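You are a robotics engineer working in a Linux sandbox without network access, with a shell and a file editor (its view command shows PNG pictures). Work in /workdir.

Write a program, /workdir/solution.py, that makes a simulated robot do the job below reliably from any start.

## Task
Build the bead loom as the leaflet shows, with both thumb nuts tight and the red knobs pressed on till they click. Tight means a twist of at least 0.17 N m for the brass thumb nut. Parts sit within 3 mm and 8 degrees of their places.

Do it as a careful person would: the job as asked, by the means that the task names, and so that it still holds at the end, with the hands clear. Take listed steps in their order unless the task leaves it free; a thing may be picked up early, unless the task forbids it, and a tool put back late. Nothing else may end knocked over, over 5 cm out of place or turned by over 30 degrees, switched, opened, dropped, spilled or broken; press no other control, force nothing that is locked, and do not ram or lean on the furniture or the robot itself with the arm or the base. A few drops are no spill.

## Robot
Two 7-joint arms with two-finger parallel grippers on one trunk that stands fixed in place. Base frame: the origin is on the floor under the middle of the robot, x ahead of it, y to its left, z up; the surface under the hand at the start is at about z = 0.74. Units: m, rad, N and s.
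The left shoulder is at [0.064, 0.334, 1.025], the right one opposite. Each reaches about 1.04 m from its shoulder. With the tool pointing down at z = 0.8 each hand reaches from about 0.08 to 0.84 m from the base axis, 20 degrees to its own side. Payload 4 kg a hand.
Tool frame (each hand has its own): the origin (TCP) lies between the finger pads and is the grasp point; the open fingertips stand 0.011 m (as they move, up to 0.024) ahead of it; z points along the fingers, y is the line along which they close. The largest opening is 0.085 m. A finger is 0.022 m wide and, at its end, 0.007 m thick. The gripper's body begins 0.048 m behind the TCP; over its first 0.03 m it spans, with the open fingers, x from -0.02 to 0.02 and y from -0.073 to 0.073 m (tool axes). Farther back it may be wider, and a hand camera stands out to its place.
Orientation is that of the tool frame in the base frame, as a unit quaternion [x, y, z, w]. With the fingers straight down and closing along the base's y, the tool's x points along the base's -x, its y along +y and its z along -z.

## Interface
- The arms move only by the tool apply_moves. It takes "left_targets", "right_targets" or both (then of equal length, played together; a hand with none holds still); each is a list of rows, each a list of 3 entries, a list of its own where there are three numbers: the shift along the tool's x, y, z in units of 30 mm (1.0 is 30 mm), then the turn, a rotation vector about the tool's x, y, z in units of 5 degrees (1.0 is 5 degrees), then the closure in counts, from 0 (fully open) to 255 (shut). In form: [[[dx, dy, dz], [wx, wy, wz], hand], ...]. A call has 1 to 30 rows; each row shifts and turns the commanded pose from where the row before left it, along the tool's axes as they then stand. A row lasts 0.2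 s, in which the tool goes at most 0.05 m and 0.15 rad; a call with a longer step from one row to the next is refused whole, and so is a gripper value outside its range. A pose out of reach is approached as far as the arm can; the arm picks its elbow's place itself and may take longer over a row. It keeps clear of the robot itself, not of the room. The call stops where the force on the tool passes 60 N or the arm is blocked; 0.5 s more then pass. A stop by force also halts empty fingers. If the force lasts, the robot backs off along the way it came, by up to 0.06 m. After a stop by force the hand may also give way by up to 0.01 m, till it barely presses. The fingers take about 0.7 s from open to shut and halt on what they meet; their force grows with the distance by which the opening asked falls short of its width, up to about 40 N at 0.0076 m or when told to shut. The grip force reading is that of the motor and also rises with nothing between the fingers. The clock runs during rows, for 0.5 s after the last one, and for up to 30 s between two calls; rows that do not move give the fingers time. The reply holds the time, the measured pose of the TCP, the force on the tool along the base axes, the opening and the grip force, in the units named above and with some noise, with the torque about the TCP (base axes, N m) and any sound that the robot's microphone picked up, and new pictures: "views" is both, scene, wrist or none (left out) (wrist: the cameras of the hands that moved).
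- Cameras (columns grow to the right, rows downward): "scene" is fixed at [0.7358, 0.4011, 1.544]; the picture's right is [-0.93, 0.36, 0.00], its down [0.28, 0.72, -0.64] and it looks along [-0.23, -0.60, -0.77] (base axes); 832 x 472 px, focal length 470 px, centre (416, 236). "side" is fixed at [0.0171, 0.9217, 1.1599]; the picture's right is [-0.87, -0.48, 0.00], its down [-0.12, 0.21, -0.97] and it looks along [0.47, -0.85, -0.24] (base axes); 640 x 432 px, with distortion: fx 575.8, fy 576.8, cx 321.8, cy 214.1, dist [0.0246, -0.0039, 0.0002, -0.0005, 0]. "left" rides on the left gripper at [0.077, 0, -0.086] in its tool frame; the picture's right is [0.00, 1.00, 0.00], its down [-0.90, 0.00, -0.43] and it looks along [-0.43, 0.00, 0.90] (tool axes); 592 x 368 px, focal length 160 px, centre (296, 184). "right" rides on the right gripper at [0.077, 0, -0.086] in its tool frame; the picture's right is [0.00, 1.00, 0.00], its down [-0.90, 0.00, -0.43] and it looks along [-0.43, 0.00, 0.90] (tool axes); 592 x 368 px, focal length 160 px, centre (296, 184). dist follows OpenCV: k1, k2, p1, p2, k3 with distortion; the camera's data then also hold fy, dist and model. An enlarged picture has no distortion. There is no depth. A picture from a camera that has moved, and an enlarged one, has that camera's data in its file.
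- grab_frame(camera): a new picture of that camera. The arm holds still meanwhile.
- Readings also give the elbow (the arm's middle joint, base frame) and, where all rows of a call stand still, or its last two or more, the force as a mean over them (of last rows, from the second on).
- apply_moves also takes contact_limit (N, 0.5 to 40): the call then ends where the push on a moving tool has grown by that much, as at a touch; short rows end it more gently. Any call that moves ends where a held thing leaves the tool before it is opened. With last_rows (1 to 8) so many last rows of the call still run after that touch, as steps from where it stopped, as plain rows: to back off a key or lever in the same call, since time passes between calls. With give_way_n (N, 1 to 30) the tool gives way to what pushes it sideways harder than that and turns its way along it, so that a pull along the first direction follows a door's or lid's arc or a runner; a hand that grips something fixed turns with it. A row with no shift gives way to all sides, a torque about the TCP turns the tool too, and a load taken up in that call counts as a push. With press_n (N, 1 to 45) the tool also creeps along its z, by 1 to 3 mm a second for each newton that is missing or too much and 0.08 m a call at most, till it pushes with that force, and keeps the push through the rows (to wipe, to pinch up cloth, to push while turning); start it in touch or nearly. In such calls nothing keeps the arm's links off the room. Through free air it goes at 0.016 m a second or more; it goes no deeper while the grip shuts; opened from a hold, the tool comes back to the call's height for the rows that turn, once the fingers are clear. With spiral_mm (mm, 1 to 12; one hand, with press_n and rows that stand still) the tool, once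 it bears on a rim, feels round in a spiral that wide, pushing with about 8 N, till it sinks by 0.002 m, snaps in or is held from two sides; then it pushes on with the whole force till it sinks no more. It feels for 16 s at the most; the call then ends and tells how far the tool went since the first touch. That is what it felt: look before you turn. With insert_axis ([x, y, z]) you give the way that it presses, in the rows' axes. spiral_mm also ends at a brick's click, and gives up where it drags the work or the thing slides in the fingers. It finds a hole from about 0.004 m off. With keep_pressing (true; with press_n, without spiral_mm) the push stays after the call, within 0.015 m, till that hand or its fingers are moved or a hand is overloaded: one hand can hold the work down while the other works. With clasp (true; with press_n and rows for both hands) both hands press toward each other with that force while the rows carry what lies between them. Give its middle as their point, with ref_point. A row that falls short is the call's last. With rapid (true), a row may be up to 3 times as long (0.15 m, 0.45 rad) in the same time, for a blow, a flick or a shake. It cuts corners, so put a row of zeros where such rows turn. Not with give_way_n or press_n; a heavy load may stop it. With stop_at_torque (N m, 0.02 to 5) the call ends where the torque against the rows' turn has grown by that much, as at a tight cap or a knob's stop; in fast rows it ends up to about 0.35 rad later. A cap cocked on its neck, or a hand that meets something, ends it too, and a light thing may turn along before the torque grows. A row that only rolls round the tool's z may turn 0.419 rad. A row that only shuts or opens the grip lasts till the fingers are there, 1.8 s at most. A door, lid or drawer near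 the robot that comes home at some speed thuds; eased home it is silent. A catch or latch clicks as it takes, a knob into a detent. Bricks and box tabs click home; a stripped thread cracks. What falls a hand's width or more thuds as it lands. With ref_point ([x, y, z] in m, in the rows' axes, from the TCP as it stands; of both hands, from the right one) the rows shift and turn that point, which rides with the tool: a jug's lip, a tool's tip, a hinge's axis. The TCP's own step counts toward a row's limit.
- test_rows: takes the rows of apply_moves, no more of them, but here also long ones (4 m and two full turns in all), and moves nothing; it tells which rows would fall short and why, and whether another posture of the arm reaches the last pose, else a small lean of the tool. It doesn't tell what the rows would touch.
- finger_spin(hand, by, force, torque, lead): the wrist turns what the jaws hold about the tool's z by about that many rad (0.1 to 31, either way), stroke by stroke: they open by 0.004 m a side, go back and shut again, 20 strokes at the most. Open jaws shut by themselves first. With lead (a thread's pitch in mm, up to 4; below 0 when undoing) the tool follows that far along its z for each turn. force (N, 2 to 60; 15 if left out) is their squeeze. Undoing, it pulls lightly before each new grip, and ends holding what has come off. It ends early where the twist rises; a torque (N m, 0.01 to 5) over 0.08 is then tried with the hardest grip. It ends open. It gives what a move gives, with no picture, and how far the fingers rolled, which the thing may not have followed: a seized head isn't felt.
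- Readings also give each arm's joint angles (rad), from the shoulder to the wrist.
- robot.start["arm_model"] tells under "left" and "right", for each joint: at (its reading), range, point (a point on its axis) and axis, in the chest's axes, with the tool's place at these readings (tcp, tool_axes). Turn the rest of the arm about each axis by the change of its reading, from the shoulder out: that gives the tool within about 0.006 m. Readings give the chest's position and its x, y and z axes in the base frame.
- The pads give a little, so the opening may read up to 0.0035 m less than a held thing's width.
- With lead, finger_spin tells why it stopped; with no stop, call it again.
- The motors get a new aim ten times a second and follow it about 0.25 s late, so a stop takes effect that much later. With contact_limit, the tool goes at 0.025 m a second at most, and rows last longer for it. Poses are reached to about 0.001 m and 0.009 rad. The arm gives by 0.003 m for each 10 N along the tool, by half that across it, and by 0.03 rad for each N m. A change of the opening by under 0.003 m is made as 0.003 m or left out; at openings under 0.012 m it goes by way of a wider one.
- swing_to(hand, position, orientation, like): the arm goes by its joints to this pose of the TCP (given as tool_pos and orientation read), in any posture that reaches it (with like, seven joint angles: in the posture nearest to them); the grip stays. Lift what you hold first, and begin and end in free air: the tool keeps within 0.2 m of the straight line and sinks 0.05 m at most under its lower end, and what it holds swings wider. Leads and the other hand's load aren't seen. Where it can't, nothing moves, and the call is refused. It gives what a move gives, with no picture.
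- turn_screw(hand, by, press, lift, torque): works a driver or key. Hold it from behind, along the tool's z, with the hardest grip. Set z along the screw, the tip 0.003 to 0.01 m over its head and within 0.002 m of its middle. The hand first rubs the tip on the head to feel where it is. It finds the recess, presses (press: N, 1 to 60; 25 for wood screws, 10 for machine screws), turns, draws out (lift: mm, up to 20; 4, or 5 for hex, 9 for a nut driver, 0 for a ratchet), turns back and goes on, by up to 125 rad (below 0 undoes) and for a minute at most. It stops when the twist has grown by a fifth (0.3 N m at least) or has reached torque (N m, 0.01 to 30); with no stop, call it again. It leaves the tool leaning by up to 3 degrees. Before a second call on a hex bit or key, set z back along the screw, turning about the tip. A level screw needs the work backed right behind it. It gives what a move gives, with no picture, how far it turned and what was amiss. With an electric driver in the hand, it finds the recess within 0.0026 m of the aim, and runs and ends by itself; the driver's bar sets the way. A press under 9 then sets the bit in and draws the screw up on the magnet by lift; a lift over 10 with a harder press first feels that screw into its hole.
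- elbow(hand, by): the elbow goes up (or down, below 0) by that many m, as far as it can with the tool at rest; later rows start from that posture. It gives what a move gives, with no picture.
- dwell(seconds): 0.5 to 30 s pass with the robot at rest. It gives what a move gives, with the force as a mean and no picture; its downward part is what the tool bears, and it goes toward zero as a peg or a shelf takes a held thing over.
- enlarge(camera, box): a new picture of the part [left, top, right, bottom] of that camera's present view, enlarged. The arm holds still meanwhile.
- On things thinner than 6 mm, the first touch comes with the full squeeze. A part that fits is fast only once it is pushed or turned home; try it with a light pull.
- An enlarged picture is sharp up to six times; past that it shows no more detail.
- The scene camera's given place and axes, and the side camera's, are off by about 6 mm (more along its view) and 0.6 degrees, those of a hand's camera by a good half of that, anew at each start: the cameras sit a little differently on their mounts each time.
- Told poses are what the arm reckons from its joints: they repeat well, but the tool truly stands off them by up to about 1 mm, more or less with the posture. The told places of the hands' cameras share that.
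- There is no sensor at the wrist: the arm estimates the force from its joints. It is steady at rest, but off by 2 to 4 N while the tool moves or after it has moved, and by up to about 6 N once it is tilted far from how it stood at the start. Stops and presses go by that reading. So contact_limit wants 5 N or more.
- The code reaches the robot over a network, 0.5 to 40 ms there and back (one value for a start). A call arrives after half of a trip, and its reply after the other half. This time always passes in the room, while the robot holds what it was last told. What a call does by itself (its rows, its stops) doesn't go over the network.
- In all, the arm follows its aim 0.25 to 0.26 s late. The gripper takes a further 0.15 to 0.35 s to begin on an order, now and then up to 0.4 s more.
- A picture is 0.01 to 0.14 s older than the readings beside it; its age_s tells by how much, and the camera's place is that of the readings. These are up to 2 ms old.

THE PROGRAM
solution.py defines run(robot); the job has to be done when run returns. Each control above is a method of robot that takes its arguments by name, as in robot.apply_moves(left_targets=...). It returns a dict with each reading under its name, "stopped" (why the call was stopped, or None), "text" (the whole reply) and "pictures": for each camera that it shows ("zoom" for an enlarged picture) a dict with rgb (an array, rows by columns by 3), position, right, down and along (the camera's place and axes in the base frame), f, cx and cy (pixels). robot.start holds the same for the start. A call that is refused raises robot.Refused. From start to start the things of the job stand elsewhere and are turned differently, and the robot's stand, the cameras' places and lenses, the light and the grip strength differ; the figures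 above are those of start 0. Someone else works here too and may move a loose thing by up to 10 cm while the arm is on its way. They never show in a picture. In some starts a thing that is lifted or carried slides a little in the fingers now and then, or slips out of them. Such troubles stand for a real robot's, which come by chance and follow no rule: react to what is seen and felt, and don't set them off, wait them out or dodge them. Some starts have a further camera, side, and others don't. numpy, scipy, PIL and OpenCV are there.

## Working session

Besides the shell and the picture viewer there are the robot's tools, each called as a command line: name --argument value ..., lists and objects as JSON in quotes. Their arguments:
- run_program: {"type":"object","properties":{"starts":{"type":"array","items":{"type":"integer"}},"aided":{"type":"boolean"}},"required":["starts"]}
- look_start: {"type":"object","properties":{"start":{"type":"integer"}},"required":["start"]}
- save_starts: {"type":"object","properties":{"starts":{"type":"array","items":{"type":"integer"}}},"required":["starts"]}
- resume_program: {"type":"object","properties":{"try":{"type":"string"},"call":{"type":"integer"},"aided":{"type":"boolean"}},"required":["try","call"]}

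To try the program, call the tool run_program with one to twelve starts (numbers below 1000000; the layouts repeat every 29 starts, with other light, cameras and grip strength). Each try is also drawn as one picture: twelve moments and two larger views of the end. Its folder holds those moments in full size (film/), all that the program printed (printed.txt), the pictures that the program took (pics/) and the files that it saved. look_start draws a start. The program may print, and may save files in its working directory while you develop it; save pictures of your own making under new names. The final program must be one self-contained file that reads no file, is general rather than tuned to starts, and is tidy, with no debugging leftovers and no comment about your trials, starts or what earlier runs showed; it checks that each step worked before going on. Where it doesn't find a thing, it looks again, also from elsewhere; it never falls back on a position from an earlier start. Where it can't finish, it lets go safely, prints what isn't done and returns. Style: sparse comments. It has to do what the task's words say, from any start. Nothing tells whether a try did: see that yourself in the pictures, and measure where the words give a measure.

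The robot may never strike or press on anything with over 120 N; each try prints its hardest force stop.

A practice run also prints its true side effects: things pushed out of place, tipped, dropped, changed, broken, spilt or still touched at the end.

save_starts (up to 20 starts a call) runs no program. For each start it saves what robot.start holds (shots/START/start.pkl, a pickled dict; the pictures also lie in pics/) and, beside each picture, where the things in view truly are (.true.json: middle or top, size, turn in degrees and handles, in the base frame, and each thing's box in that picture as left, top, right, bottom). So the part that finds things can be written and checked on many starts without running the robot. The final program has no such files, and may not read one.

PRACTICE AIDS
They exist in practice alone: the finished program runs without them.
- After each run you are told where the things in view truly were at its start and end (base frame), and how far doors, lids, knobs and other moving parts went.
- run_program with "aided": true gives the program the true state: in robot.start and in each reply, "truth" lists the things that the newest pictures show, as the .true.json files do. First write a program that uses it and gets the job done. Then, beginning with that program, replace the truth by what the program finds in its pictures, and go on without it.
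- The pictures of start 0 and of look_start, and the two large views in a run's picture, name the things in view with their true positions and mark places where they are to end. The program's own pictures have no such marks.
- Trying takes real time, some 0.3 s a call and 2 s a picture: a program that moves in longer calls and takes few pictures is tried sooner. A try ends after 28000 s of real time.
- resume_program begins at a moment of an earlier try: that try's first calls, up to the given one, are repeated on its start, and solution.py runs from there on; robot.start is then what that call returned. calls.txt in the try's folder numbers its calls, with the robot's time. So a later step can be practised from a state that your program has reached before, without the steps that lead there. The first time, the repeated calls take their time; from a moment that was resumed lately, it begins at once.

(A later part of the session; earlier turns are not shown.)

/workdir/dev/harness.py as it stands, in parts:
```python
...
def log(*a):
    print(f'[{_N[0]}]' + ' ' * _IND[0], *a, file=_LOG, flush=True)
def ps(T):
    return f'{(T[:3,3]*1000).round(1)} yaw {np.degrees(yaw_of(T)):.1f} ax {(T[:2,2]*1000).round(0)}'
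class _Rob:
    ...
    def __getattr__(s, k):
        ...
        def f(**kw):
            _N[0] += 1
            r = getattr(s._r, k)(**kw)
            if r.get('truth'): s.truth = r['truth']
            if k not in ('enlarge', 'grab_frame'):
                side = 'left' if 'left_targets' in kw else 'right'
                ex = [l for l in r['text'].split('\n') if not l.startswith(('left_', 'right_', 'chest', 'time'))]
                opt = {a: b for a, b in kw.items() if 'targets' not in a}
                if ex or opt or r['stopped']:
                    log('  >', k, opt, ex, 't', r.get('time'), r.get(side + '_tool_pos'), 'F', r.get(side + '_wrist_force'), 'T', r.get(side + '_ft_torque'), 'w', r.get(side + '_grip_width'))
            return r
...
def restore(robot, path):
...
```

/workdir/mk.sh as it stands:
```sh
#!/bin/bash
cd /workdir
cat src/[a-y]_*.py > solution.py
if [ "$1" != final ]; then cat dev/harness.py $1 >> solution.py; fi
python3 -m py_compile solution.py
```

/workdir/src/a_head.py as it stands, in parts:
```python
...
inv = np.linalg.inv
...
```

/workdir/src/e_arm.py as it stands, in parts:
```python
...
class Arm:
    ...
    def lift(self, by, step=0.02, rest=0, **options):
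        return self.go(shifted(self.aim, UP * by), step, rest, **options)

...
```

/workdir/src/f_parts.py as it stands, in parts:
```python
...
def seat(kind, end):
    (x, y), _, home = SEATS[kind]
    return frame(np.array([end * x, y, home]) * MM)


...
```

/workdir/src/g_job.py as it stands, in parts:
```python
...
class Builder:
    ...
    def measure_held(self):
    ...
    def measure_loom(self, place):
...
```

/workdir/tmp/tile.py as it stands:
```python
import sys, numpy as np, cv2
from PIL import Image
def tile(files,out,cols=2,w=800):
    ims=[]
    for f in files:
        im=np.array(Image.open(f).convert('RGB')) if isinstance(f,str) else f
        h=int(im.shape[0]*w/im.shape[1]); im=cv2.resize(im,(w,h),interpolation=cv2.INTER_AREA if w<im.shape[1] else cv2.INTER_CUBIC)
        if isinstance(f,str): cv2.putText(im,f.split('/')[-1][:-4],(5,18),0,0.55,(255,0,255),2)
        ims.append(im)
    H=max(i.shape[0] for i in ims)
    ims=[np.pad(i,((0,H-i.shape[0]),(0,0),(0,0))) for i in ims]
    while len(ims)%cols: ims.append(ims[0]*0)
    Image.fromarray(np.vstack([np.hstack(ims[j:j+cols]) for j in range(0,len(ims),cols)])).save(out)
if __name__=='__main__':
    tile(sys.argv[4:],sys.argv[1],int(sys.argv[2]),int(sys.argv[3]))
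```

```bash
cd /workdir && cut -c1-330 runs/009_start23/log.txt; cd runs/009_start23; python3 ../../tmp/tile.py /workdir/tmp/t.png 2 900 dbg_017* dbg_018* dbg_019* dbg_020*
```

```text
[0] prepare
[0]  park left
[1]     > apply_moves {} ["left joints allow a turn about the tool's z of: [1.396, -6.283]"] t 1.3 [0.4557, 0.0575, 1.0399] F [0.3, 0.2, -1.4] T [-0.04, 0.07, 0.05] w 0.0852
[2]     > apply_moves {} ["left joints allow a turn about the tool's z of: [2.967, -2.967]"] t 7.5 [0.3301, 0.5117, 1.08] F [0.1, 0.1, -1.7] T [0.1, 0.14, 0.2] w 0.0852
[2]  take_stock
[2]   scan
[3]      > apply_moves {} ["right joints allow a turn about the tool's z of: [5.236, -1.571]"] t 14.1 [0.4412, -0.6788, 1.0287] F [-0.7, 2.9, 1.8] T [-0.65, 0.01, 0.09] w 0.0852
[4]      > apply_moves {} ["right joints allow a turn about the tool's z of: [5.76, -1.047]"] t 15.6 [0.435, -0.7204, 1.0297] F [-0.8, 1.2, 0.9] T [-0.43, -0.04, 0.02] w 0.0852
[6]      > apply_moves {} ["right joints allow a turn about the tool's z of: [5.411, -1.222]"] t 17.9 [0.5508, -0.6575, 1.0297] F [-1.0, 1.7, 1.3] T [-0.52, -0.01, 0.24] w 0.0852
[8]      > apply_moves {} ["right joints allow a turn about the tool's z of: [5.934, -1.222]"] t 20.0 [0.4667, -0.5955, 1.0301] F [-1.6, 2.1, 0.3] T [-0.41, -0.22, 0.13] w 0.0852
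[10]      > apply_moves {} ["right joints allow a turn about the tool's z of: [5.411, -1.396]"] t 21.6 [0.5707, -0.5331, 1.0302] F [-2.1, 0.8, 0.9] T [-0.2, -0.04, 0.18] w 0.0852
[12]      > apply_moves {} ["right joints allow a turn about the tool's z of: [5.934, -1.396]"] t 22.9 [0.4702, -0.4707, 1.0297] F [-1.0, 0.1, 0.6] T [-0.18, 0.09, 0.11] w 0.0852
[14]      > apply_moves {} ["right joints allow a turn about the tool's z of: [5.411, -1.571]"] t 24.4 [0.5706, -0.4087, 1.0301] F [-1.8, 2.6, 0.0] T [-0.49, -0.18, 0.19] w 0.0852
[16]      > apply_moves {} ["right joints allow a turn about the tool's z of: [5.76, -1.571]"] t 25.8 [0.47, -0.3462, 1.0304] F [-0.5, -0.5, 1.1] T [-0.09, -0.05, 0.05] w 0.0852
[18]      > apply_moves {} ["right joints allow a turn about the tool's z of: [5.236, -1.745]"] t 27.1 [0.5705, -0.2835, 1.0294] F [-1.0, 2.1, 0.8] T [-0.46, 0.05, 0.11] w 0.0852
[20]      > apply_moves {} ["right joints allow a turn about the tool's z of: [5.411, -1.92]"] t 28.5 [0.4697, -0.2219, 1.03] F [-2.3, 2.2, -0.3] T [-0.39, -0.42, -0.12] w 0.0852
[22]      > apply_moves {} ["right joints allow a turn about the tool's z of: [4.712, -2.094]"] t 30.0 [0.5705, -0.1591, 1.0294] F [0.1, 2.1, 1.1] T [-0.61, 0.17, 0.03] w 0.0852
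[24]      > apply_moves {} ["right joints allow a turn about the tool's z of: [5.061, -2.967]"] t 31.3 [0.4702, -0.0968, 1.0307] F [-0.9, 1.2, 0.2] T [-0.51, 0.04, 0.04] w 0.0852
[26]      > apply_moves {} ["right joints allow a turn about the tool's z of: [4.538, -2.269]"] t 32.7 [0.559, -0.0347, 1.0302] F [-0.8, 1.9, -0.2] T [-0.47, 0.09, 0.09] w 0.0852
[28]      > apply_moves {} ["right joints allow a turn about the tool's z of: [4.538, -2.793]"] t 34.2 [0.4434, 0.0273, 1.0299] F [-1.1, 0.9, 0.7] T [-0.3, 0.06, -0.07] w 0.0852
[30]      > apply_moves {} ["right joints allow a turn about the tool's z of: [4.014, -2.443]"] t 35.6 [0.5279, 0.0901, 1.0298] F [-0.7, 0.5, 0.9] T [-0.29, 0.02, 0.1] w 0.0852
[31]    -> <<run_path>.Survey object at 0
[31]   read_side [ 727.5 -205.   740. ] yaw 91.2 ax [0. 0.]
[31]    hover_over [ 727.5 -205.   740. ] yaw 91.2 ax [0. 0.] 0.98
[32]       > apply_moves {} ["right joints allow a turn about the tool's z of: [3.142, -3.316]"] t 59.1 [0.6877, -0.2063, 0.98] F [-1.7, 1.8, 0.7] T [-0.4, -0.16, 0.22] w 0.0852
[33]    fit x #0 share 1.00 n 220 [ 721.9 -199.9  748.1] yaw 91.7 ax [ 0. -0.] d [ 0.7  -0.51  2.07] [ 0. -0. -6.]
[33]    fit x #1 share 1.00 n 78 [ 722.1 -199.9  748.4] yaw -88.3 ax [ 0. -0.] d [-0.    0.22  0.3 ] [-0.  0.  0.]
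[33]    -> plain[ 722. -200.  740.]
[33]   read_side [ 445.  -217.5  740. ] yaw 107.1 ax [0. 0.]
[33]    hover_over [ 445.  -217.5  740. ] yaw 107.1 ax [0. 0.] 0.98
[34]       > apply_moves {} ["right joints allow a turn about the tool's z of: [3.316, -3.142]"] t 62.6 [0.4072, -0.2293, 0.9802] F [1.4, 2.7, -0.6] T [-0.41, 0.26, 0.12] w 0.0852
[35]    fit x #2 share 0.88 n 220 [ 444.8 -214.5  746.8] yaw 106.6 ax [ 0. -0.] d [ 2.89 -0.68  6.81] [-0. -0.  7.]
[35]    fit x #3 share 0.48 n 78 [ 444.9 -215.1  746.8] yaw -73.4 ax [ 0. -0.] d [ 0.58 -0.08  0.01] [ 0. -0. -0.]
[35]    -> bolted[ 445. -215.  740.]
[35]   calibrate bolted[ 445. -215.  740.]
[36]      > apply_moves {} ["right joints allow a turn about the tool's z of: [5.76, -2.443]"] t 67.1 [0.495, -0.2028, 0.9503] F [0.2, 2.1, 0.8] T [-0.52, 0.33, 0.05] w 0.0852
[38]    fit bolted #4 share 0.80 n 345 [ 448.7 -218.5  748.9] yaw -73.4 ax [-1.  4.] d [-0.06  0.05 -0.08] [-0. -4. -1.]
[39]      > apply_moves {} ["right joints allow a turn about the tool's z of: [4.712, -1.222]"] t 71.3 [0.3395, -0.3033, 0.9401] F [-1.7, 2.0, 0.3] T [-0.46, -0.07, 0.02] w 0.0852
[41]    fit bolted #5 share 0.99 n 377 [ 443.9 -219.5  746.4] yaw -73.3 ax [-0.  3.] d [ 0.   -0.34  0.42] [-1. -3.  0.]
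[42]      > apply_moves {} ["right joints allow a turn about the tool's z of: [4.538, -4.189]"] t 75.7 [0.4169, -0.2833, 0.9304] F [-0.9, 2.3, 0.3] T [-0.63, 0.09, 0.12] w 0.0852
[44]    fit bolted #6 share 0.99 n 360 [ 444.9 -213.3  748.7] yaw -73.4 ax [2. 0.] d [-0.18 -0.09 -0.34] [-2.  0. -0.]
[45]      > apply_moves {} ["right joints allow a turn about the tool's z of: [3.316, -5.061]"] t 80.0 [0.4339, -0.1896, 0.9602] F [0.9, 1.3, 0.5] T [-0.46, 0.21, 0.06] w 0.0852
[47]    fit bolted #7 share 0.91 n 376 [ 448.4 -211.2  749.3] yaw -73.4 ax [ 1. -3.] d [0.31 0.42 0.27] [-0.  3. -0.]
[48]      > apply_moves {} ["right joints allow a turn about the tool's z of: [2.618, -6.109]"] t 84.2 [0.3872, -0.1858, 0.9301] F [-0.5, 2.9, 0.7] T [-0.59, 0.1, 0.07] w 0.0852
[50]    fit bolted #8 share 0.94 n 345 [ 450.5 -210.   748.9] yaw -73.4 ax [ 1. -3.] d [ 0.24 -0.28 -0.12] [ 0.  3. -1.]
[50]    mount [ 1.44 -6.56  6.75] [ 4.    3.14 -0.93]
[50]      plain [ 721.9 -199.9  740. ] yaw -88.3 ax [0. 0.]
[50]      bolted [ 449.4 -214.2  739.4] yaw -73.3 ax [-0.  0.]
[50]      rack [ 617.5 -392.5  740. ] yaw -13.2 ax [0. 0.]
[50]      spacer [ 674.  -405.7  760. ] yaw -13.2 ax [0. 0.]
[50]      comb [ 617.5 -392.5  749. ] yaw -13.2 ax [0. 0.]
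[50]      roller [ 561.  -379.3  749. ] yaw -13.2 ax [0. 0.]
[50]      rack [655.   62.5 740. ] yaw -22.3 ax [0. 0.]
[50]      spacer [708.7  40.5 760. ] yaw -22.3 ax [0. 0.]
[50]      comb [655.   62.5 749. ] yaw -22.3 ax [0. 0.]
[50]      roller [601.3  84.5 749. ] yaw -22.3 ax [0. 0.]
[50]      nut [ 655.  -167.5  740. ] yaw 0.0 ax [0. 0.]
[50]      nut [560.  -82.5 740. ] yaw 0.0 ax [0. 0.]
[50]      disc [ 607.5 -297.5  740. ] yaw 0.0 ax [0. 0.]
[50]      disc [407.5  50.  740. ] yaw 0.0 ax [0. 0.]
[50]      knob [480.   32.5 740. ] yaw 0.0 ax [0. 0.]
[50]      knob [ 672.5 -472.5  740. ] yaw 0.0 ax [0. 0.]
[50] put_on spacer -1
[50]  fetch spacer -1
[50]   best_grasp right spacer[ 674. -406.  760.] ((-0.5,0),(-0.375,0),(-0.25,0),(-0.125,0),(0,0),(0.125,0))
[50]    -> (0.8004,6.109,0,0)
[50]   best_grasp right spacer[709.  41. 760.] ((-0.5,0),(-0.375,0),(-0.25,0),(-0.125,0),(0,0),(0.125,0))
[50]    -> (2.164,5.934,0.25,0)
[50]   pick right spacer[ 674. -406.  760.] (0.8004,6.109,0,0)
[51]      > apply_moves {} ["right joints allow a turn about the tool's z of: [2.618, -6.109]"] t 104.8 [0.3872, -0.1858, 0.9301] F [-0.5, 3.0, 0.5] T [-0.61, 0.09, 0.07] w 0.0852
[52]      > apply_moves {} ["right joints allow a turn about the tool's z of: [3.491, -3.491]"] t 108.5 [0.6741, -0.4059, 0.9146] F [-1.2, 1.7, 0.7] T [-0.42, 0.03, -0.09] w 0.0852
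[52]    inspect right spacer[ 674. -406.  760.] 10
[53]     fit spacer #9 share 0.50 n 150 [ 673.9 -406.7  759.9] yaw -13.2 ax [ 0. -0.] d [-0.35 -0.09 -0.08] [0. 0. 0.]
[53]     -> True
[54]      > apply_moves {} ["right joints allow a turn about the tool's z of: [3.491, -3.491]"] t 110.3 [0.6741, -0.4058, 0.9148] F [-1.1, 1.5, 0.6] T [-0.39, 0.01, -0.08] w 0.0343
[55]      > apply_moves {} ["right joints allow a turn about the tool's z of: [3.491, -3.491]"] t 111.6 [0.6743, -0.4069, 0.8759] F [-1.1, 2.2, -0.1] T [-0.49, 0.03, 0.05] w 0.0343
[55]    inspect right spacer[ 674. -407.  760.] 3
[56]     fit spacer #10 share 0.63 n 172 [ 673.7 -406.4  759.8] yaw -13.2 ax [0. 0.] d [-0.01 -0.27 -0.16] [-0. -0. -0.]
[56]     -> True
[57]      > apply_moves {} ["right joints allow a turn about the tool's z of: [3.491, -3.491]"] t 112.4 [0.6743, -0.4069, 0.876] F [-1.1, 2.2, -0.1] T [-0.51, 0.03, 0.06] w 0.0343
[58]      > apply_moves {'contact_limit': 10} ["right joints allow a turn about the tool's z of: [3.491, -3.491]"] t 114.5 [0.674, -0.4064, 0.8384] F [-0.2, 0.5, 0.0] T [-0.21, 0.16, 0.02] w 0.0343
[58]    settle [ 673.7 -406.4  838.7] yaw -10.0 ax [0. 0.] .. 0.0005
[59]       > apply_moves {} ["right joints allow a turn about the tool's z of: [3.491, -3.491]"] t 115.4 [0.674, -0.4064, 0.8386] F [-0.2, 0.5, 0.2] T [-0.21, 0.17, 0.03] w 0.0343
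[59]     miss [[-0.25, -0.03, 0.07]] rot [-2.  0. -4.] F [-0.2  0.5  0.2]
[60]      > apply_moves {} ["right joints allow a turn about the tool's z of: [3.491, -3.491]"] t 116.9 [0.674, -0.4064, 0.8386] F [-0.2, 0.6, 0.3] T [-0.21, 0.2, 0.04] w 0.018
[61]      > apply_moves {} ["right joints allow a turn about the tool's z of: [3.491, -3.491]"] t 118.7 [0.6742, -0.4062, 0.8638] F [-0.6, 2.5, 1.2] T [-0.58, -0.12, 0.05] w 0.018
[61]    in_hand [-0.2  0.2 78.8] yaw 3.4 ax [-0. -2.] w 0.018
[61]  placing [-38. -12.  12.] yaw 0.0 ax [0. 0.]
[61]   -> [-38. -12.  12.] yaw 60.0 ax [0. 0.]
[61]  line_up [-38. -12.  12.] yaw 60.0 ax [0. 0.]
[62]     > apply_moves {} ["right joints allow a turn about the tool's z of: [2.618, -3.84]"] t 122.8 [0.378, -0.1729, 0.9734] F [-0.7, 1.0, -0.5] T [-0.36, -0.1, 0.1] w 0.018
[62]   measure_loom [-38. -12.  12.] yaw 60.0 ax [0. 0.]
[64]    fit bolted #11 share 1.00 n 372 [ 450.  -214.   739.8] yaw -73.3 ax [-0.  0.] d [-0.22 -0.28  0.37] [ 0. -0.  0.]
[65]     > apply_moves {} ["right joints allow a turn about the tool's z of: [3.665, -4.712]"] t 124.6 [0.4272, -0.1813, 0.9741] F [-2.2, 2.6, 0.1] T [-0.63, -0.22, 0.11] w 0.018
[66]     > apply_moves {} ["right joints allow a turn about the tool's z of: [3.665, -4.887]"] t 126.0 [0.4275, -0.181, 0.9455] F [-0.5, 1.6, 1.3] T [-0.6, 0.1, 0.1] w 0.018
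[66]   measure_held
[67]    fit spacer #12 share 0.99 n 117 [ 427.1 -180.8  866.7] yaw -9.8 ax [-1.  5.] d [-0.   -0.13  0.05] [-4. -0.  0.]
[67]    in_hand [-0.5  0.1 78.8] yaw -0.0 ax [-0. -7.] w 0.018
[67]   settle [ 428.  -181.7  945.6] yaw -13.3 ax [1. 7.] ..
[68]      > apply_moves {} ["right joints allow a turn about the tool's z of: [3.665, -4.887]"] t 126.9 [0.4276, -0.1813, 0.9457] F [-0.8, 1.5, 0.0] T [-0.51, 0.1, 0.06] w 0.018
[69]      > apply_moves {} ["right joints allow a turn about the tool's z of: [3.665, -4.887]"] t 127.8 [0.4277, -0.1822, 0.9458] F [-0.8, 2.2, 0.6] T [-0.65, 0.09, 0.08] w 0.018
[70]      > apply_moves {} ["right joints allow a turn about the tool's z of: [3.665, -4.887]"] t 128.8 [0.4278, -0.1821, 0.9459] F [-0.8, 2.2, 0.9] T [-0.63, 0.09, 0.05] w 0.018
[70]    miss [[0.17, 0.16, -0.31]] rot [-3. -0. -1.] F [-0.8  2.2  0.9]
[70]  slide_home [-38. -12.  12.] yaw 60.0 ax [0. 0.]
[71]     > apply_moves {'contact_limit': 8} ["right joints allow a turn about the tool's z of: [3.665, -4.887]"] t 131.1 [0.4282, -0.182, 0.9361] F [1.5, 3.1, 0.7] T [-0.7, 0.43, 0.03] w 0.018
[72]     > apply_moves {'contact_limit': 10} ["right joints allow a turn about the tool's z of: [3.491, -4.712]"] t 135.5 [0.4278, -0.1816, 0.8422] F [-1.1, 2.7, 0.2] T [-0.6, 0.17, -0.01] w 0.018
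[73]     > apply_moves {'contact_limit': 10} ["right joints allow a turn about the tool's z of: [3.491, -4.712]"] t 138.2 [0.4281, -0.1814, 0.8306] F [0.3, 3.3, 2.4] T [-0.69, 0.25, 0.1] w 0.018
[73]  let_go right [-38. -12.  12.] yaw 60.0 ax [0. 0.]
[74]     > apply_moves {} ["right joints allow a turn about the tool's z of: [3.491, -4.712]"] t 139.5 [0.4279, -0.1814, 0.8295] F [-0.1, 2.1, 0.8] T [-0.49, 0.15, 0.06] w 0.0296
[75]     > apply_moves {} ["right joints allow a turn about the tool's z of: [3.665, -4.887]"] t 141.0 [0.4276, -0.1814, 0.8797] F [-0.4, 0.7, 0.6] T [-0.38, 0.11, 0.08] w 0.0296
[75] put_on spacer 1
[75]  fetch spacer 1
[75]   best_grasp right spacer[709.  41. 760.] ((-0.5,0),(-0.375,0),(-0.25,0),(-0.125,0),(0,0),(0.125,0))
[75]    -> (2.164,5.934,0.25,0)
[75]   pick right spacer[709.  41. 760.] (2.164,5.934,0.25,0)
[76]      > apply_moves {} ["right joints allow a turn about the tool's z of: [3.665, -4.887]"] t 142.9 [0.4277, -0.1814, 0.8795] F [-0.3, 0.6, 0.5] T [-0.36, 0.12, 0.1] w 0.0852
[77]      > apply_moves {} ["right joints allow a turn about the tool's z of: [2.269, -4.014]"] t 146.5 [0.7053, 0.0417, 0.9149] F [-0.3, 1.1, -0.1] T [-0.36, -0.14, 0.12] w 0.0852
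[77]    inspect right spacer[709.  41. 760.] 10
[78]     fit spacer #13 share 0.62 n 118 [709.   41.7 759.9] yaw -22.3 ax [ 0. -0.] d [ 0.09  0.   -0.08] [0. 0. 0.]
[78]     -> True
[79]      > apply_moves {} ["right joints allow a turn about the tool's z of: [2.269, -4.014]"] t 148.3 [0.7054, 0.0418, 0.9153] F [0.0, 1.2, -0.5] T [-0.36, -0.09, 0.09] w 0.034
[80]      > apply_moves {} ["right joints allow a turn about the tool's z of: [2.269, -4.014]"] t 149.6 [0.706, 0.0435, 0.8753] F [0.3, 1.5, -0.4] T [-0.44, -0.08, 0.11] w 0.034
[80]    inspect right spacer[709.  42. 760.] 3
[81]     fit spacer #14 share 0.65 n 134 [708.9  41.8 759.8] yaw -22.3 ax [ 0. -0.] d [ 0.08  0.25 -0.11] [-0.  0.  0.]
[81]     -> True
[82]      > apply_moves {} ["right joints allow a turn about the tool's z of: [2.269, -4.014]"] t 150.4 [0.706, 0.0435, 0.8755] F [0.4, 1.5, -0.2] T [-0.44, -0.09, 0.12] w 0.034
[83]      > apply_moves {'contact_limit': 10} ["right joints allow a turn about the tool's z of: [2.269, -4.189]"] t 152.5 [0.7053, 0.0434, 0.8382] F [-0.8, 1.6, -0.7] T [-0.25, 0.08, -0.09] w 0.034
[83]    settle [706.2  42.8 838.4] yaw -20.0 ax [232. -85.] .. 0.0005
[84]       > apply_moves {} ["right joints allow a turn about the tool's z of: [2.269, -4.189]"] t 153.4 [0.7055, 0.0433, 0.8389] F [-0.7, 1.5, -0.9] T [-0.26, 0.08, -0.08] w 0.034
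[85]       > apply_moves {} ["right joints allow a turn about the tool's z of: [2.269, -4.189]"] t 154.4 [0.7065, 0.0432, 0.8387] F [-0.6, 1.2, -1.1] T [-0.29, 0.11, -0.03] w 0.034
[85]     miss [[-0.33, -0.42, -0.35]] rot [ 1.  0. -0.] F [-0.6  1.2 -1.1]
[86]      > apply_moves {} ["right joints allow a turn about the tool's z of: [2.269, -4.189]"] t 155.9 [0.7055, 0.0431, 0.8386] F [-0.5, 2.4, -1.7] T [-0.48, 0.11, -0.09] w 0.018
[87]      > apply_moves {} ["right joints allow a turn about the tool's z of: [2.269, -4.189]"] t 157.8 [0.7062, 0.0431, 0.8643] F [0.9, 0.2, -0.3] T [-0.27, 0.26, 0.03] w 0.018
[87]    in_hand [-16.    0.   77.2] yaw 2.4 ax [248.   1.] w 0.018
[87]  placing [ 38. -12.  12.] yaw 0.0 ax [0. 0.]
[87]   -> [ 38. -12.  12.] yaw 50.0 ax [0. 0.]
[87]  line_up [ 38. -12.  12.] yaw 50.0 ax [0. 0.]
[88]     > apply_moves {} ["right joints allow a turn about the tool's z of: [2.094, -4.014]"] t 162.0 [0.4005, -0.2351, 0.9743] F [-0.3, 1.4, 0.2] T [-0.46, 0.23, 0.05] w 0.018
[88]   measure_loom [ 38. -12.  12.] yaw 50.0 ax [0. 0.]
[90]    fit bolted #15 share 1.00 n 387 [ 450.  -214.5  739.9] yaw -73.4 ax [-0.  0.] d [ 0.2  -0.32  0.07] [ 0. -0. -3.]
[91]     > apply_moves {} ["right joints allow a turn about the tool's z of: [2.443, -4.014]"] t 163.2 [0.4463, -0.2531, 0.9738] F [-2.1, 1.7, 0.7] T [-0.45, -0.09, 0.15] w 0.018
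[92]     > apply_moves {} ["right joints allow a turn about the tool's z of: [3.665, -4.014]"] t 164.5 [0.4463, -0.2527, 0.9457] F [-1.7, 1.6, 1.2] T [-0.34, -0.04, 0.17] w 0.018
[92]   measure_held
[93]    fit spacer #16 share 1.00 n 94 [ 449.5 -254.2  866.9] yaw -21.1 ax [6. 4.] d [-0.16 -0.29 -0.03] [-8.  0. -0.]
[93]    in_hand [-15.8   0.3  77.3] yaw 0.0 ax [248.  -7.] w 0.018
[93]   settle [ 445.7 -253.   945.7] yaw -23.5 ax [231. -92.] ..
[94]      > apply_moves {} ["right joints allow a turn about the tool's z of: [3.665, -4.887]"] t 165.4 [0.4459, -0.2528, 0.9458] F [-1.5, 1.3, 1.3] T [-0.29, -0.05, 0.2] w 0.018
[94]    miss [[0.01, -0.06, -0.09]] rot [ 2. -3. -3.] F [-1.5  1.3  1.3]
[94]  slide_home [ 38. -12.  12.] yaw 50.0 ax [0. 0.]
[95]     > apply_moves {'contact_limit': 8} ["right joints allow a turn about the tool's z of: [3.665, -4.887]"] t 167.8 [0.4458, -0.2529, 0.9357] F [-0.5, 1.8, 2.0] T [-0.28, 0.12, -0.01] w 0.018
[96]     > apply_moves {'contact_limit': 10} ["right joints allow a turn about the tool's z of: [3.491, -4.887]"] t 172.1 [0.445, -0.253, 0.8428] F [0.0, -0.1, 0.4] T [0.0, 0.1, 0.19] w 0.018
[97]     > apply_moves {'contact_limit': 10} ["right joints allow a turn about the tool's z of: [3.491, -4.887]"] t 174.9 [0.4454, -0.2524, 0.8304] F [-1.7, 2.2, 0.8] T [-0.31, -0.1, 0.11] w 0.018
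[97]  let_go right [ 38. -12.  12.] yaw 50.0 ax [0. 0.]
[98]     > apply_moves {} ["right joints allow a turn about the tool's z of: [3.491, -4.887]"] t 176.2 [0.4455, -0.2524, 0.8304] F [-1.7, 2.1, 0.1] T [-0.3, -0.1, 0.13] w 0.0296
[99]     > apply_moves {} ["right joints allow a turn about the tool's z of: [3.491, -4.887]"] t 177.7 [0.4455, -0.2526, 0.8802] F [-1.7, 1.3, 0.6] T [-0.43, -0.06, 0.18] w 0.0296
[99] put_on comb -1
[99]  fetch comb -1
[99]   best_grasp right comb[ 618. -392.  749.] ((-0.5,0),(-0.375,0),(-0.25,0),(-0.125,0),(0,0),(0.125,0))
[99]    -> (0.8006,6.109,0,0)
[99]   best_grasp right comb[655.  62. 749.] ((-0.5,0),(-0.375,0),(-0.25,0),(-0.125,0),(0,0),(0.125,0))
[99]    -> (1.511,6.109,0.125,0)
[99]   pick right comb[ 618. -392.  749.] (0.8006,6.109,0,0)
[100]      > apply_moves {} ["right joints allow a turn about the tool's z of: [3.491, -4.887]"] t 180.2 [0.4453, -0.2524, 0.8802] F [-1.7, 1.4, 0.6] T [-0.44, -0.06, 0.17] w 0.0852
[101]      > apply_moves {} ["right joints allow a turn about the tool's z of: [3.491, -3.665]"] t 183.1 [0.6173, -0.3924, 0.9148] F [-1.3, 1.5, 1.0] T [-0.45, -0.15, 0.1] w 0.0852
[101]    inspect right comb[ 618. -392.  749.] 10
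[102]     fit comb #17 share 0.70 n 204 [ 617.1 -392.8  748.7] yaw -13.2 ax [0. 0.] d [-0.14 -0.15 -0.31] [-0.  0.  0.]
[102]     -> True
[103]      > apply_moves {} ["right joints allow a turn about the tool's z of: [3.491, -3.665]"] t 184.7 [0.6173, -0.3924, 0.915] F [-1.1, 1.6, 1.1] T [-0.48, -0.1, 0.12] w 0.0304
[104]      > apply_moves {} ["right joints allow a turn about the tool's z of: [3.665, -3.665]"] t 185.8 [0.6173, -0.3921, 0.8858] F [-0.8, 2.8, 0.2] T [-0.57, 0.0, -0.04] w 0.0304
[104]    inspect right comb[ 617. -393.  749.] 3
[105]     fit comb #18 share 0.59 n 197 [ 616.7 -392.6  748.5] yaw -13.2 ax [0. 0.] d [ 0.53  0.29 -0.22] [-0.  0.  0.]
[105]     -> True
[106]      > apply_moves {} ["right joints allow a turn about the tool's z of: [3.665, -3.665]"] t 186.6 [0.6173, -0.3922, 0.8859] F [-0.7, 2.9, 0.3] T [-0.59, 0.02, 0.0] w 0.0304
[107]      > apply_moves {'contact_limit': 10} ["right joints allow a turn about the tool's z of: [3.665, -3.84]"] t 189.1 [0.6169, -0.3921, 0.8373] F [-0.3, 2.4, 1.2] T [-0.54, 0.15, 0.05] w 0.0304
[107]    settle [ 616.8 -392.6  837.5] yaw -10.0 ax [0. 0.] .. 0.0005
[108]       > apply_moves {} ["right joints allow a turn about the tool's z of: [3.665, -3.84]"] t 190.0 [0.6168, -0.3922, 0.8376] F [-0.4, 1.7, 0.4] T [-0.43, 0.16, 0.05] w 0.0304
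[108]     miss [[-0.03, -0.38, -0.14]] rot [-4. -4.  2.] F [-0.4  1.7  0.4]
[109]      > apply_moves {} ["right joints allow a turn about the tool's z of: [3.665, -3.84]"] t 191.5 [0.6168, -0.3922, 0.8377] F [-0.4, 1.7, 0.7] T [-0.49, 0.14, 0.06] w 0.0136
[110]      > apply_moves {} ["right joints allow a turn about the tool's z of: [3.665, -3.665]"] t 193.3 [0.6165, -0.3924, 0.8629] F [-1.3, 3.4, -0.8] T [-0.65, -0.08, 0.09] w 0.0136
[110]    in_hand [ 0.2  0.7 89.2] yaw 3.1 ax [-2. -4.] w 0.0136
[110]  placing [-74.  14.   1.] yaw 0.0 ax [0. 0.]
[110]   -> [-74.  14.   1.] yaw 120.0 ax [0. 0.]
[110]  line_up [-74.  14.   1.] yaw 120.0 ax [0. 0.]
[111]     > apply_moves {} ["right joints allow a turn about the tool's z of: [3.665, -3.84]"] t 196.9 [0.4094, -0.1775, 0.9847] F [-0.9, 2.9, 0.3] T [-0.67, 0.03, 0.22] w 0.0136
[111]   measure_loom [-74.  14.   1.] yaw 120.0 ax [0. 0.]
[112]    fit bolted #19 share 0.99 n 193 [ 449.7 -213.9  739.1] yaw -73.6 ax [0. 0.] d [-0.14 -0.3  -0.83] [-0. -0. -2.]
[113]     > apply_moves {} ["right joints allow a turn about the tool's z of: [4.538, -3.665]"] t 197.9 [0.4422, -0.1381, 0.9833] F [-1.9, 1.3, 0.3] T [-0.46, -0.14, 0.11] w 0.0136
[114]     > apply_moves {} ["right joints allow a turn about the tool's z of: [4.538, -3.665]"] t 200.3 [0.4413, -0.1387, 0.8456] F [-1.7, 1.5, 0.9] T [-0.44, -0.05, 0.08] w 0.0136
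[114]   measure_held
[115]    fit comb #20 share 0.77 n 186 [ 441.4 -137.7  756.4] yaw 49.7 ax [ 0. -1.] d [-0.18 -0.07 -0.01] [-1. -0.  0.]
[115]    in_hand [ 0.9 -0.1 89.2] yaw -0.0 ax [-2. -5.] w 0.0136
[115]   settle [ 442.  -139.8  845.3] yaw 46.4 ax [-5.  2.] ..
[116]      > apply_moves {} ["right joints allow a turn about the tool's z of: [4.538, -3.665]"] t 201.2 [0.442, -0.1394, 0.8454] F [0.2, 2.4, 0.8] T [-0.47, 0.17, 0.05] w 0.0136
[117]      > apply_moves {} ["right joints allow a turn about the tool's z of: [4.538, -3.665]"] t 202.2 [0.4419, -0.1394, 0.8454] F [0.1, 2.1, 0.7] T [-0.42, 0.2, 0.07] w 0.0136
[118]      > apply_moves {} ["right joints allow a turn about the tool's z of: [4.538, -3.665]"] t 203.1 [0.4417, -0.1406, 0.8453] F [0.8, 1.6, 0.2] T [-0.32, 0.27, 0.07] w 0.0136
[119]      > apply_moves {} ["right joints allow a turn about the tool's z of: [4.538, -3.665]"] t 204.0 [0.4419, -0.1395, 0.8457] F [-0.1, 1.9, 0.4] T [-0.44, 0.11, 0.09] w 0.0136
[120]      > apply_moves {} ["right joints allow a turn about the tool's z of: [4.538, -3.665]"] t 204.9 [0.4419, -0.1395, 0.8455] F [-0.1, 1.7, 0.3] T [-0.41, 0.09, 0.09] w 0.0136
[120]    miss [[0.14, -0.38, -0.21]] rot [-0. -0. -4.] F [-0.1  1.7  0.3]
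[120]  slide_home [-74.  14.   1.] yaw 120.0 ax [0. 0.]
[121]     > apply_moves {'contact_limit': 8} ["right joints allow a turn about the tool's z of: [4.363, -3.665]", "stopped in row 9 (right hand): the force on the tool changed by as much as was asked; the commanded pose now lies on the row's line, as far along as the tool got"] t 207.5 [0.4425, -0.1401, 0.8391] F [-0.3, 1.2, 0.7
[121]   !!! Trouble stuck
[121] Traceback (most recent call last):
  File "solution.py", line 1158, in run
    try: main(_Rob(robot))
         ~~~~^^^^^^^^^^^^^
  File "solution.py", line 1156, in main
    def main(robot): _run(robot)
                     ~~~~^^^^^^^
  File "solution.py", line 1059, in run
    Builder(robot).build()
    ~~~~~~~~~~~~~~~~~~~~^^
  File "solution.py", line 1054, in build
    self.put_on(kind, end)
    ~~~~~~~~~~~^^^^^^^^^^^
  File "solution.py", line 1114, in g
    r = f(self, *a, **k)
  File "solution.py", line 1043, in put_on
    self.slide_home(place)
    ~~~~~~~~~~~~~~~^^^^^^^
  File "solution.py", line 1114, in g
    r = f(self, *a, **k)
  File "solution.py", line 1030, in slide_home
    raise Trouble("stuck")
<run_path>.Trouble: stuck
```

View /workdir/tmp/t.png

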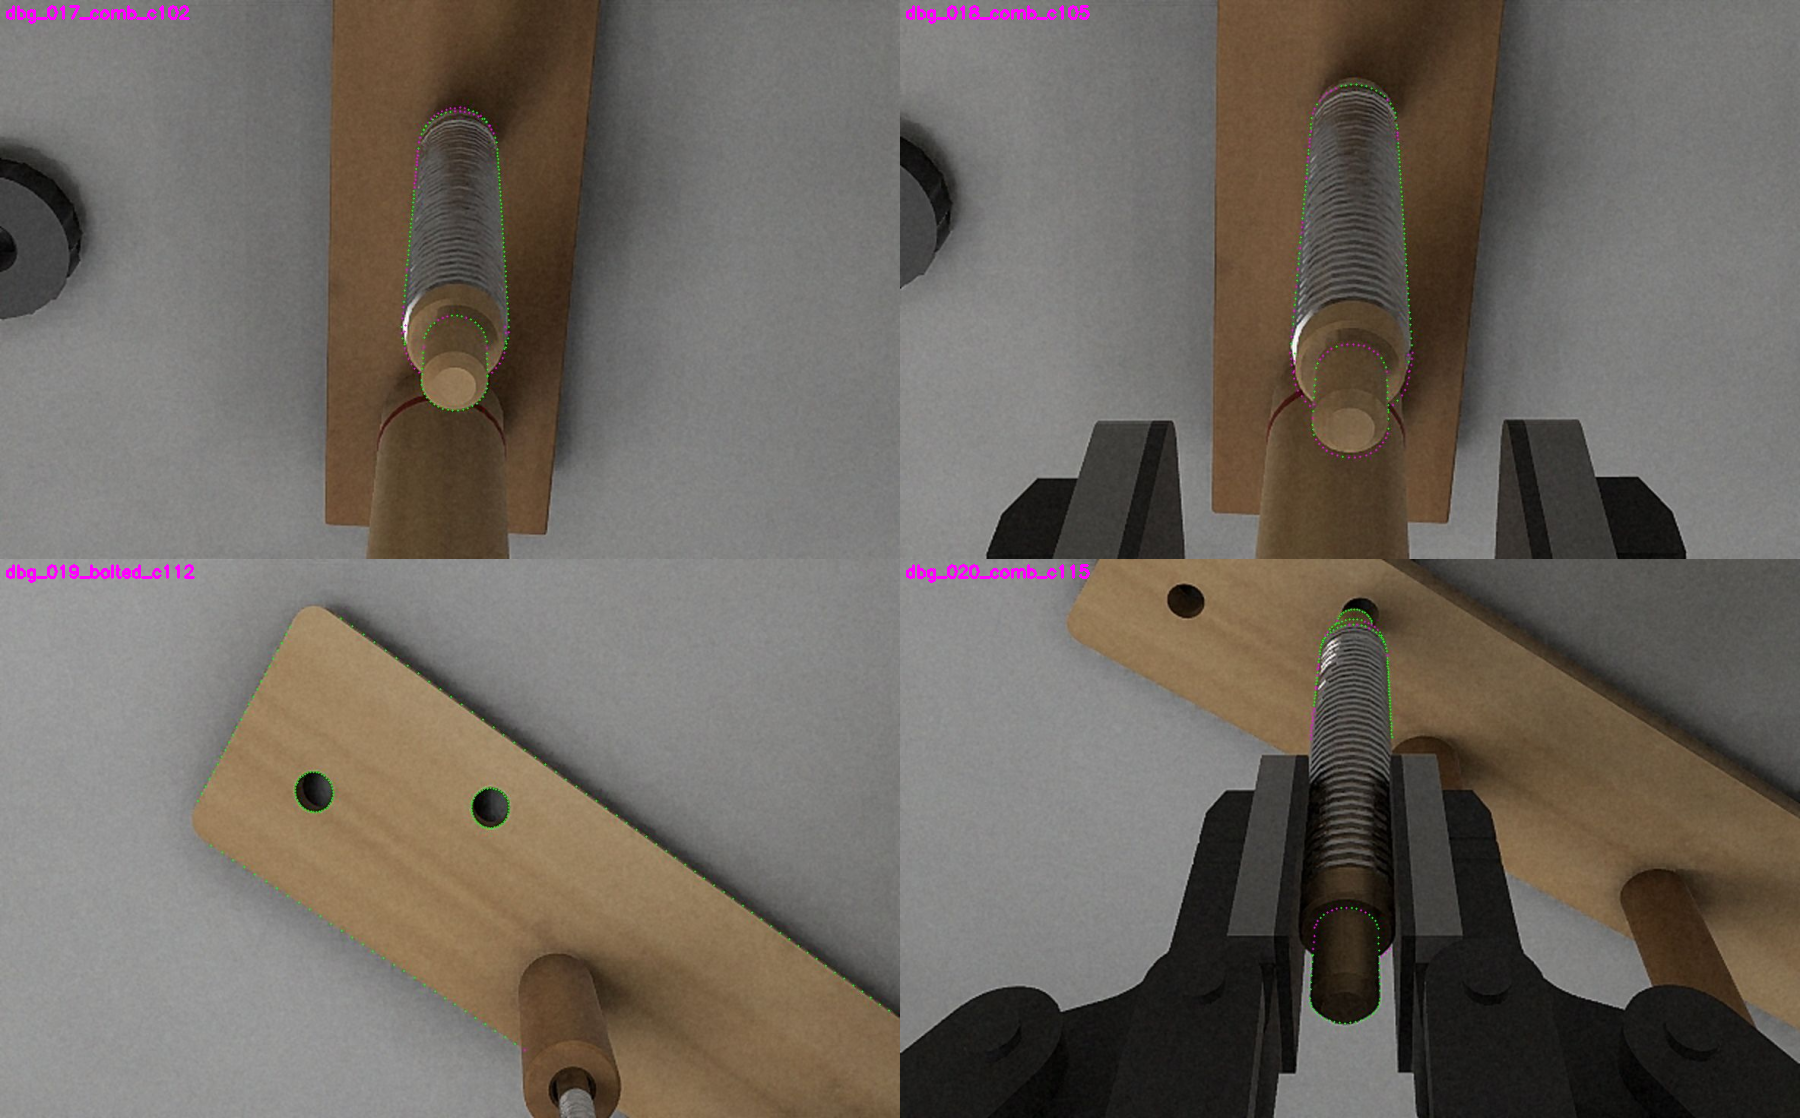

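```bash
cd /workdir && sed -i "s/if not l.startswith(('left_', 'right_', 'chest', 'time'))\]/if not l.startswith(('left_', 'right_', 'chest', 'time')) and 'joints allow' not in l]/" dev/harness.py && cat > tmp/x1.py <<'E'
def main(robot):
    b = restore(robot, '/workdir/runs/009_start23/state_0120_line_up.pkl')
    arm = b.right
    place = seat('comb', -1)
    b.measure_loom(place)
    b.measure_held()
    log('rel', ps(inv(b.loom.pose @ place) @ arm.pose @ b.in_hand))
    for i in range(18):
        arm.lift(-0.001, rest=2)
        log(i, ps(inv(b.loom.pose @ place) @ arm.pose @ b.in_hand), arm.force, arm.torque)
        if arm.force[2] > 25: break
    b.measure_loom(place)
    b.measure_held()
E
./mk.sh tmp/x1.py
```

```text
(no output)
```

resume_program --try "009_start23" --call 120 --aided true

```text
start 23: the program ran to its end; ended at 225 s after 22 calls; force stops 0; side effects: loom comb1 is still touched; picture: runs/010_start23/film.png
truly, at the start (base frame, m): bolted loom side middle [0.448, -0.215, 0.801], turned -74.0 degrees; plain loom side middle [0.725, -0.202, 0.746], turned -88.0 degrees; oak spacer tube middle [0.708, 0.041, 0.8], turned -112.0 degrees; spring comb middle [0.654, 0.063, 0.8], turned -112.0 degrees; warp roller middle [0.601, 0.085, 0.812], turned -112.0 degrees; black ratchet disc middle [0.406, 0.05, 0.744], turned 25.0 degrees; oak spacer tube middle [0.673, -0.407, 0.8], turned -104.0 degrees; spring comb middle [0.616, -0.393, 0.8], turned -104.0 degrees; warp roller middle [0.56, -0.379, 0.812], turned -104.0 degrees; black ratchet disc middle [0.607, -0.298, 0.744], turned -56.0 degrees; brass thumb nut middle [0.559, -0.084, 0.745], turned -50.0 degrees; red roller knob middle [0.478, 0.031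, 0.75], turned 179.0 degrees; brass thumb nut middle [0.655, -0.168, 0.745], turned -55.0 degrees; red roller knob middle [0.673, -0.473, 0.75], turned -56.0 degrees; oak parts rack middle [0.616, -0.393, 0.758], turned -104.0 degrees; gold barrel bead middle [0.554, -0.536, 0.749], turned -110.0 degrees
truly, at the end (base frame, m): bolted loom side middle [0.449, -0.214, 0.801], turned -74.0 degrees; plain loom side middle [0.725, -0.202, 0.746], turned -88.0 degrees; oak spacer tube middle [0.448, -0.254, 0.792], turned -116.0 degrees; spring comb middle [0.654, 0.063, 0.8], turned -112.0 degrees; warp roller middle [0.601, 0.085, 0.812], turned -112.0 degrees; black ratchet disc middle [0.406, 0.05, 0.744], turned 25.0 degrees; oak spacer tube middle [0.427, -0.181, 0.792], turned -107.0 degrees; spring comb middle [0.442, -0.14, 0.792], turned -47.0 degrees; warp roller middle [0.56, -0.379, 0.812], turned -103.0 degrees; black ratchet disc middle [0.607, -0.298, 0.744], turned -56.0 degrees; brass thumb nut middle [0.559, -0.084, 0.745], turned -50.0 degrees; red roller knob middle [0.478, 0.031, 0.75], turned 179.0 degrees; brass thumb nut middle [0.655, -0.168, 0.745], turned -55.0 degrees; red roller knob middle [0.673, -0.473, 0.75], turned -56.0 degrees; oak parts rack middle [0.654, 0.063, 0.758], turned -112.0 degrees; oak parts rack middle [0.616, -0.393, 0.758], turned -103.0 degrees
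real 136 s; []
```

```bash
cd /workdir && cut -c1-250 runs/010_start23/log.txt; cd runs/010_start23; python3 ../../tmp/tile.py /workdir/tmp/t.png 2 800 dbg_*
```

```text
[120] measure_loom [-74.  14.   1.] yaw 0.0 ax [0. 0.]
[121]  fit bolted #0 share 0.96 n 157 [ 450.  -213.5  739.3] yaw -73.4 ax [-0. -0.] d [0.28 0.24 0.25] [0. 0. 2.]
[121] measure_held
[122]  fit comb #1 share 0.77 n 185 [ 441.7 -138.8  756.2] yaw 46.7 ax [ 1. -2.] d [-0.06  0.04 -0.02] [ 2. -0. -0.]
[122]  in_hand [ 0.6 -0.1 89.3] yaw -0.0 ax [-3. -3.] w 0.0136
[122] rel [-0.  -0.6 15.9] yaw 120.1 ax [2. 1.]
[123] 0 [ 0.3 -0.4 15.7] yaw 120.1 ax [2. 1.] [-0.5  3.6  1.3] [-0.73  0.05  0.11]
[124] 1 [-0.1 -0.3 14.6] yaw 120.1 ax [2. 1.] [-1.8  3.4  2. ] [-0.72 -0.19  0.13]
[125] 2 [ 0.3 -0.2 13.4] yaw 120.1 ax [2. 1.] [-1.2  2.4  2. ] [-0.57 -0.1   0.08]
[126] 3 [ 0.4 -0.4 12.2] yaw 120.1 ax [2. 1.] [-1.7  2.2  1.2] [-0.55 -0.19  0.08]
[127] 4 [ 0.5 -0.4 11.6] yaw 120.1 ax [2. 1.] [-1.3  1.1  0.9] [-0.32 -0.13  0.15]
[128] 5 [ 0.3 -0.3 10.3] yaw 120.1 ax [2. 1.] [-2.   0.8  0.2] [-0.26 -0.23  0.2 ]
[129] 6 [ 0.7 -0.3  9.2] yaw 120.1 ax [2. 1.] [-2.5  1.   0.4] [-0.3  -0.27  0.11]
[130] 7 [ 0.4 -0.6  8.1] yaw 120.1 ax [2. 1.] [-1.8  1.3  0.9] [-0.28 -0.17  0.15]
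[131] 8 [ 0.5 -0.4  7.2] yaw 120.1 ax [2. 1.] [-2.5  1.5  2.2] [-0.31 -0.25  0.1 ]
[132] 9 [ 0.5 -0.5  6. ] yaw 120.1 ax [2. 1.] [-1.7  0.6  0.8] [-0.16 -0.13  0.09]
[133] 10 [ 0.6 -0.4  5.1] yaw 120.1 ax [2. 1.] [-1.4 -0.7  0.6] [ 0.03 -0.13  0.09]
[134] 11 [ 0.4 -0.4  4.1] yaw 120.1 ax [2. 1.] [-2.  -1.3  0.5] [ 0.11 -0.22  0.11]
[135] 12 [ 0.4 -0.6  3.2] yaw 120.1 ax [2. 1.] [-2.2  0.7  1. ] [-0.18 -0.27  0.13]
[136] 13 [ 0.2 -0.5  1.8] yaw 120.1 ax [2. 1.] [-0.9  2.   0.6] [-0.41 -0.07  0.17]
[137] 14 [ 0.7 -0.6  1. ] yaw 120.1 ax [2. 1.] [-2.2  1.6 -0.5] [-0.34 -0.32  0.18]
[138] 15 [ 0.4 -0.6  0.1] yaw 120.1 ax [2. 1.] [-1.5  1.1  1.4] [-0.26 -0.21  0.17]
[139] 16 [ 0.5 -0.5  0.1] yaw 120.1 ax [2. 1.] [-2.   1.2  3.7] [-0.31 -0.2   0.18]
[140] 17 [ 0.4 -0.4  0.1] yaw 120.1 ax [2. 1.] [-2.5  0.7  5.8] [-0.32 -0.2   0.15]
[140] measure_loom [-74.  14.   1.] yaw 0.0 ax [0. 0.]
[141]  fit bolted #2 share 0.94 n 127 [ 449.9 -213.3  739.4] yaw -73.5 ax [-0. -0.] d [ 0.2  -0.22  0.12] [ 0.  0. -1.]
[141] measure_held
[142]  fit comb #3 share 0.71 n 185 [ 442.  -139.1  740.4] yaw 46.7 ax [ 1. -2.] d [-0.34  0.06 -0.02] [-0. -0.  0.]
[142]  in_hand [ 0.5 -0.2 89.3] yaw -0.0 ax [-3. -4.] w 0.0136
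```

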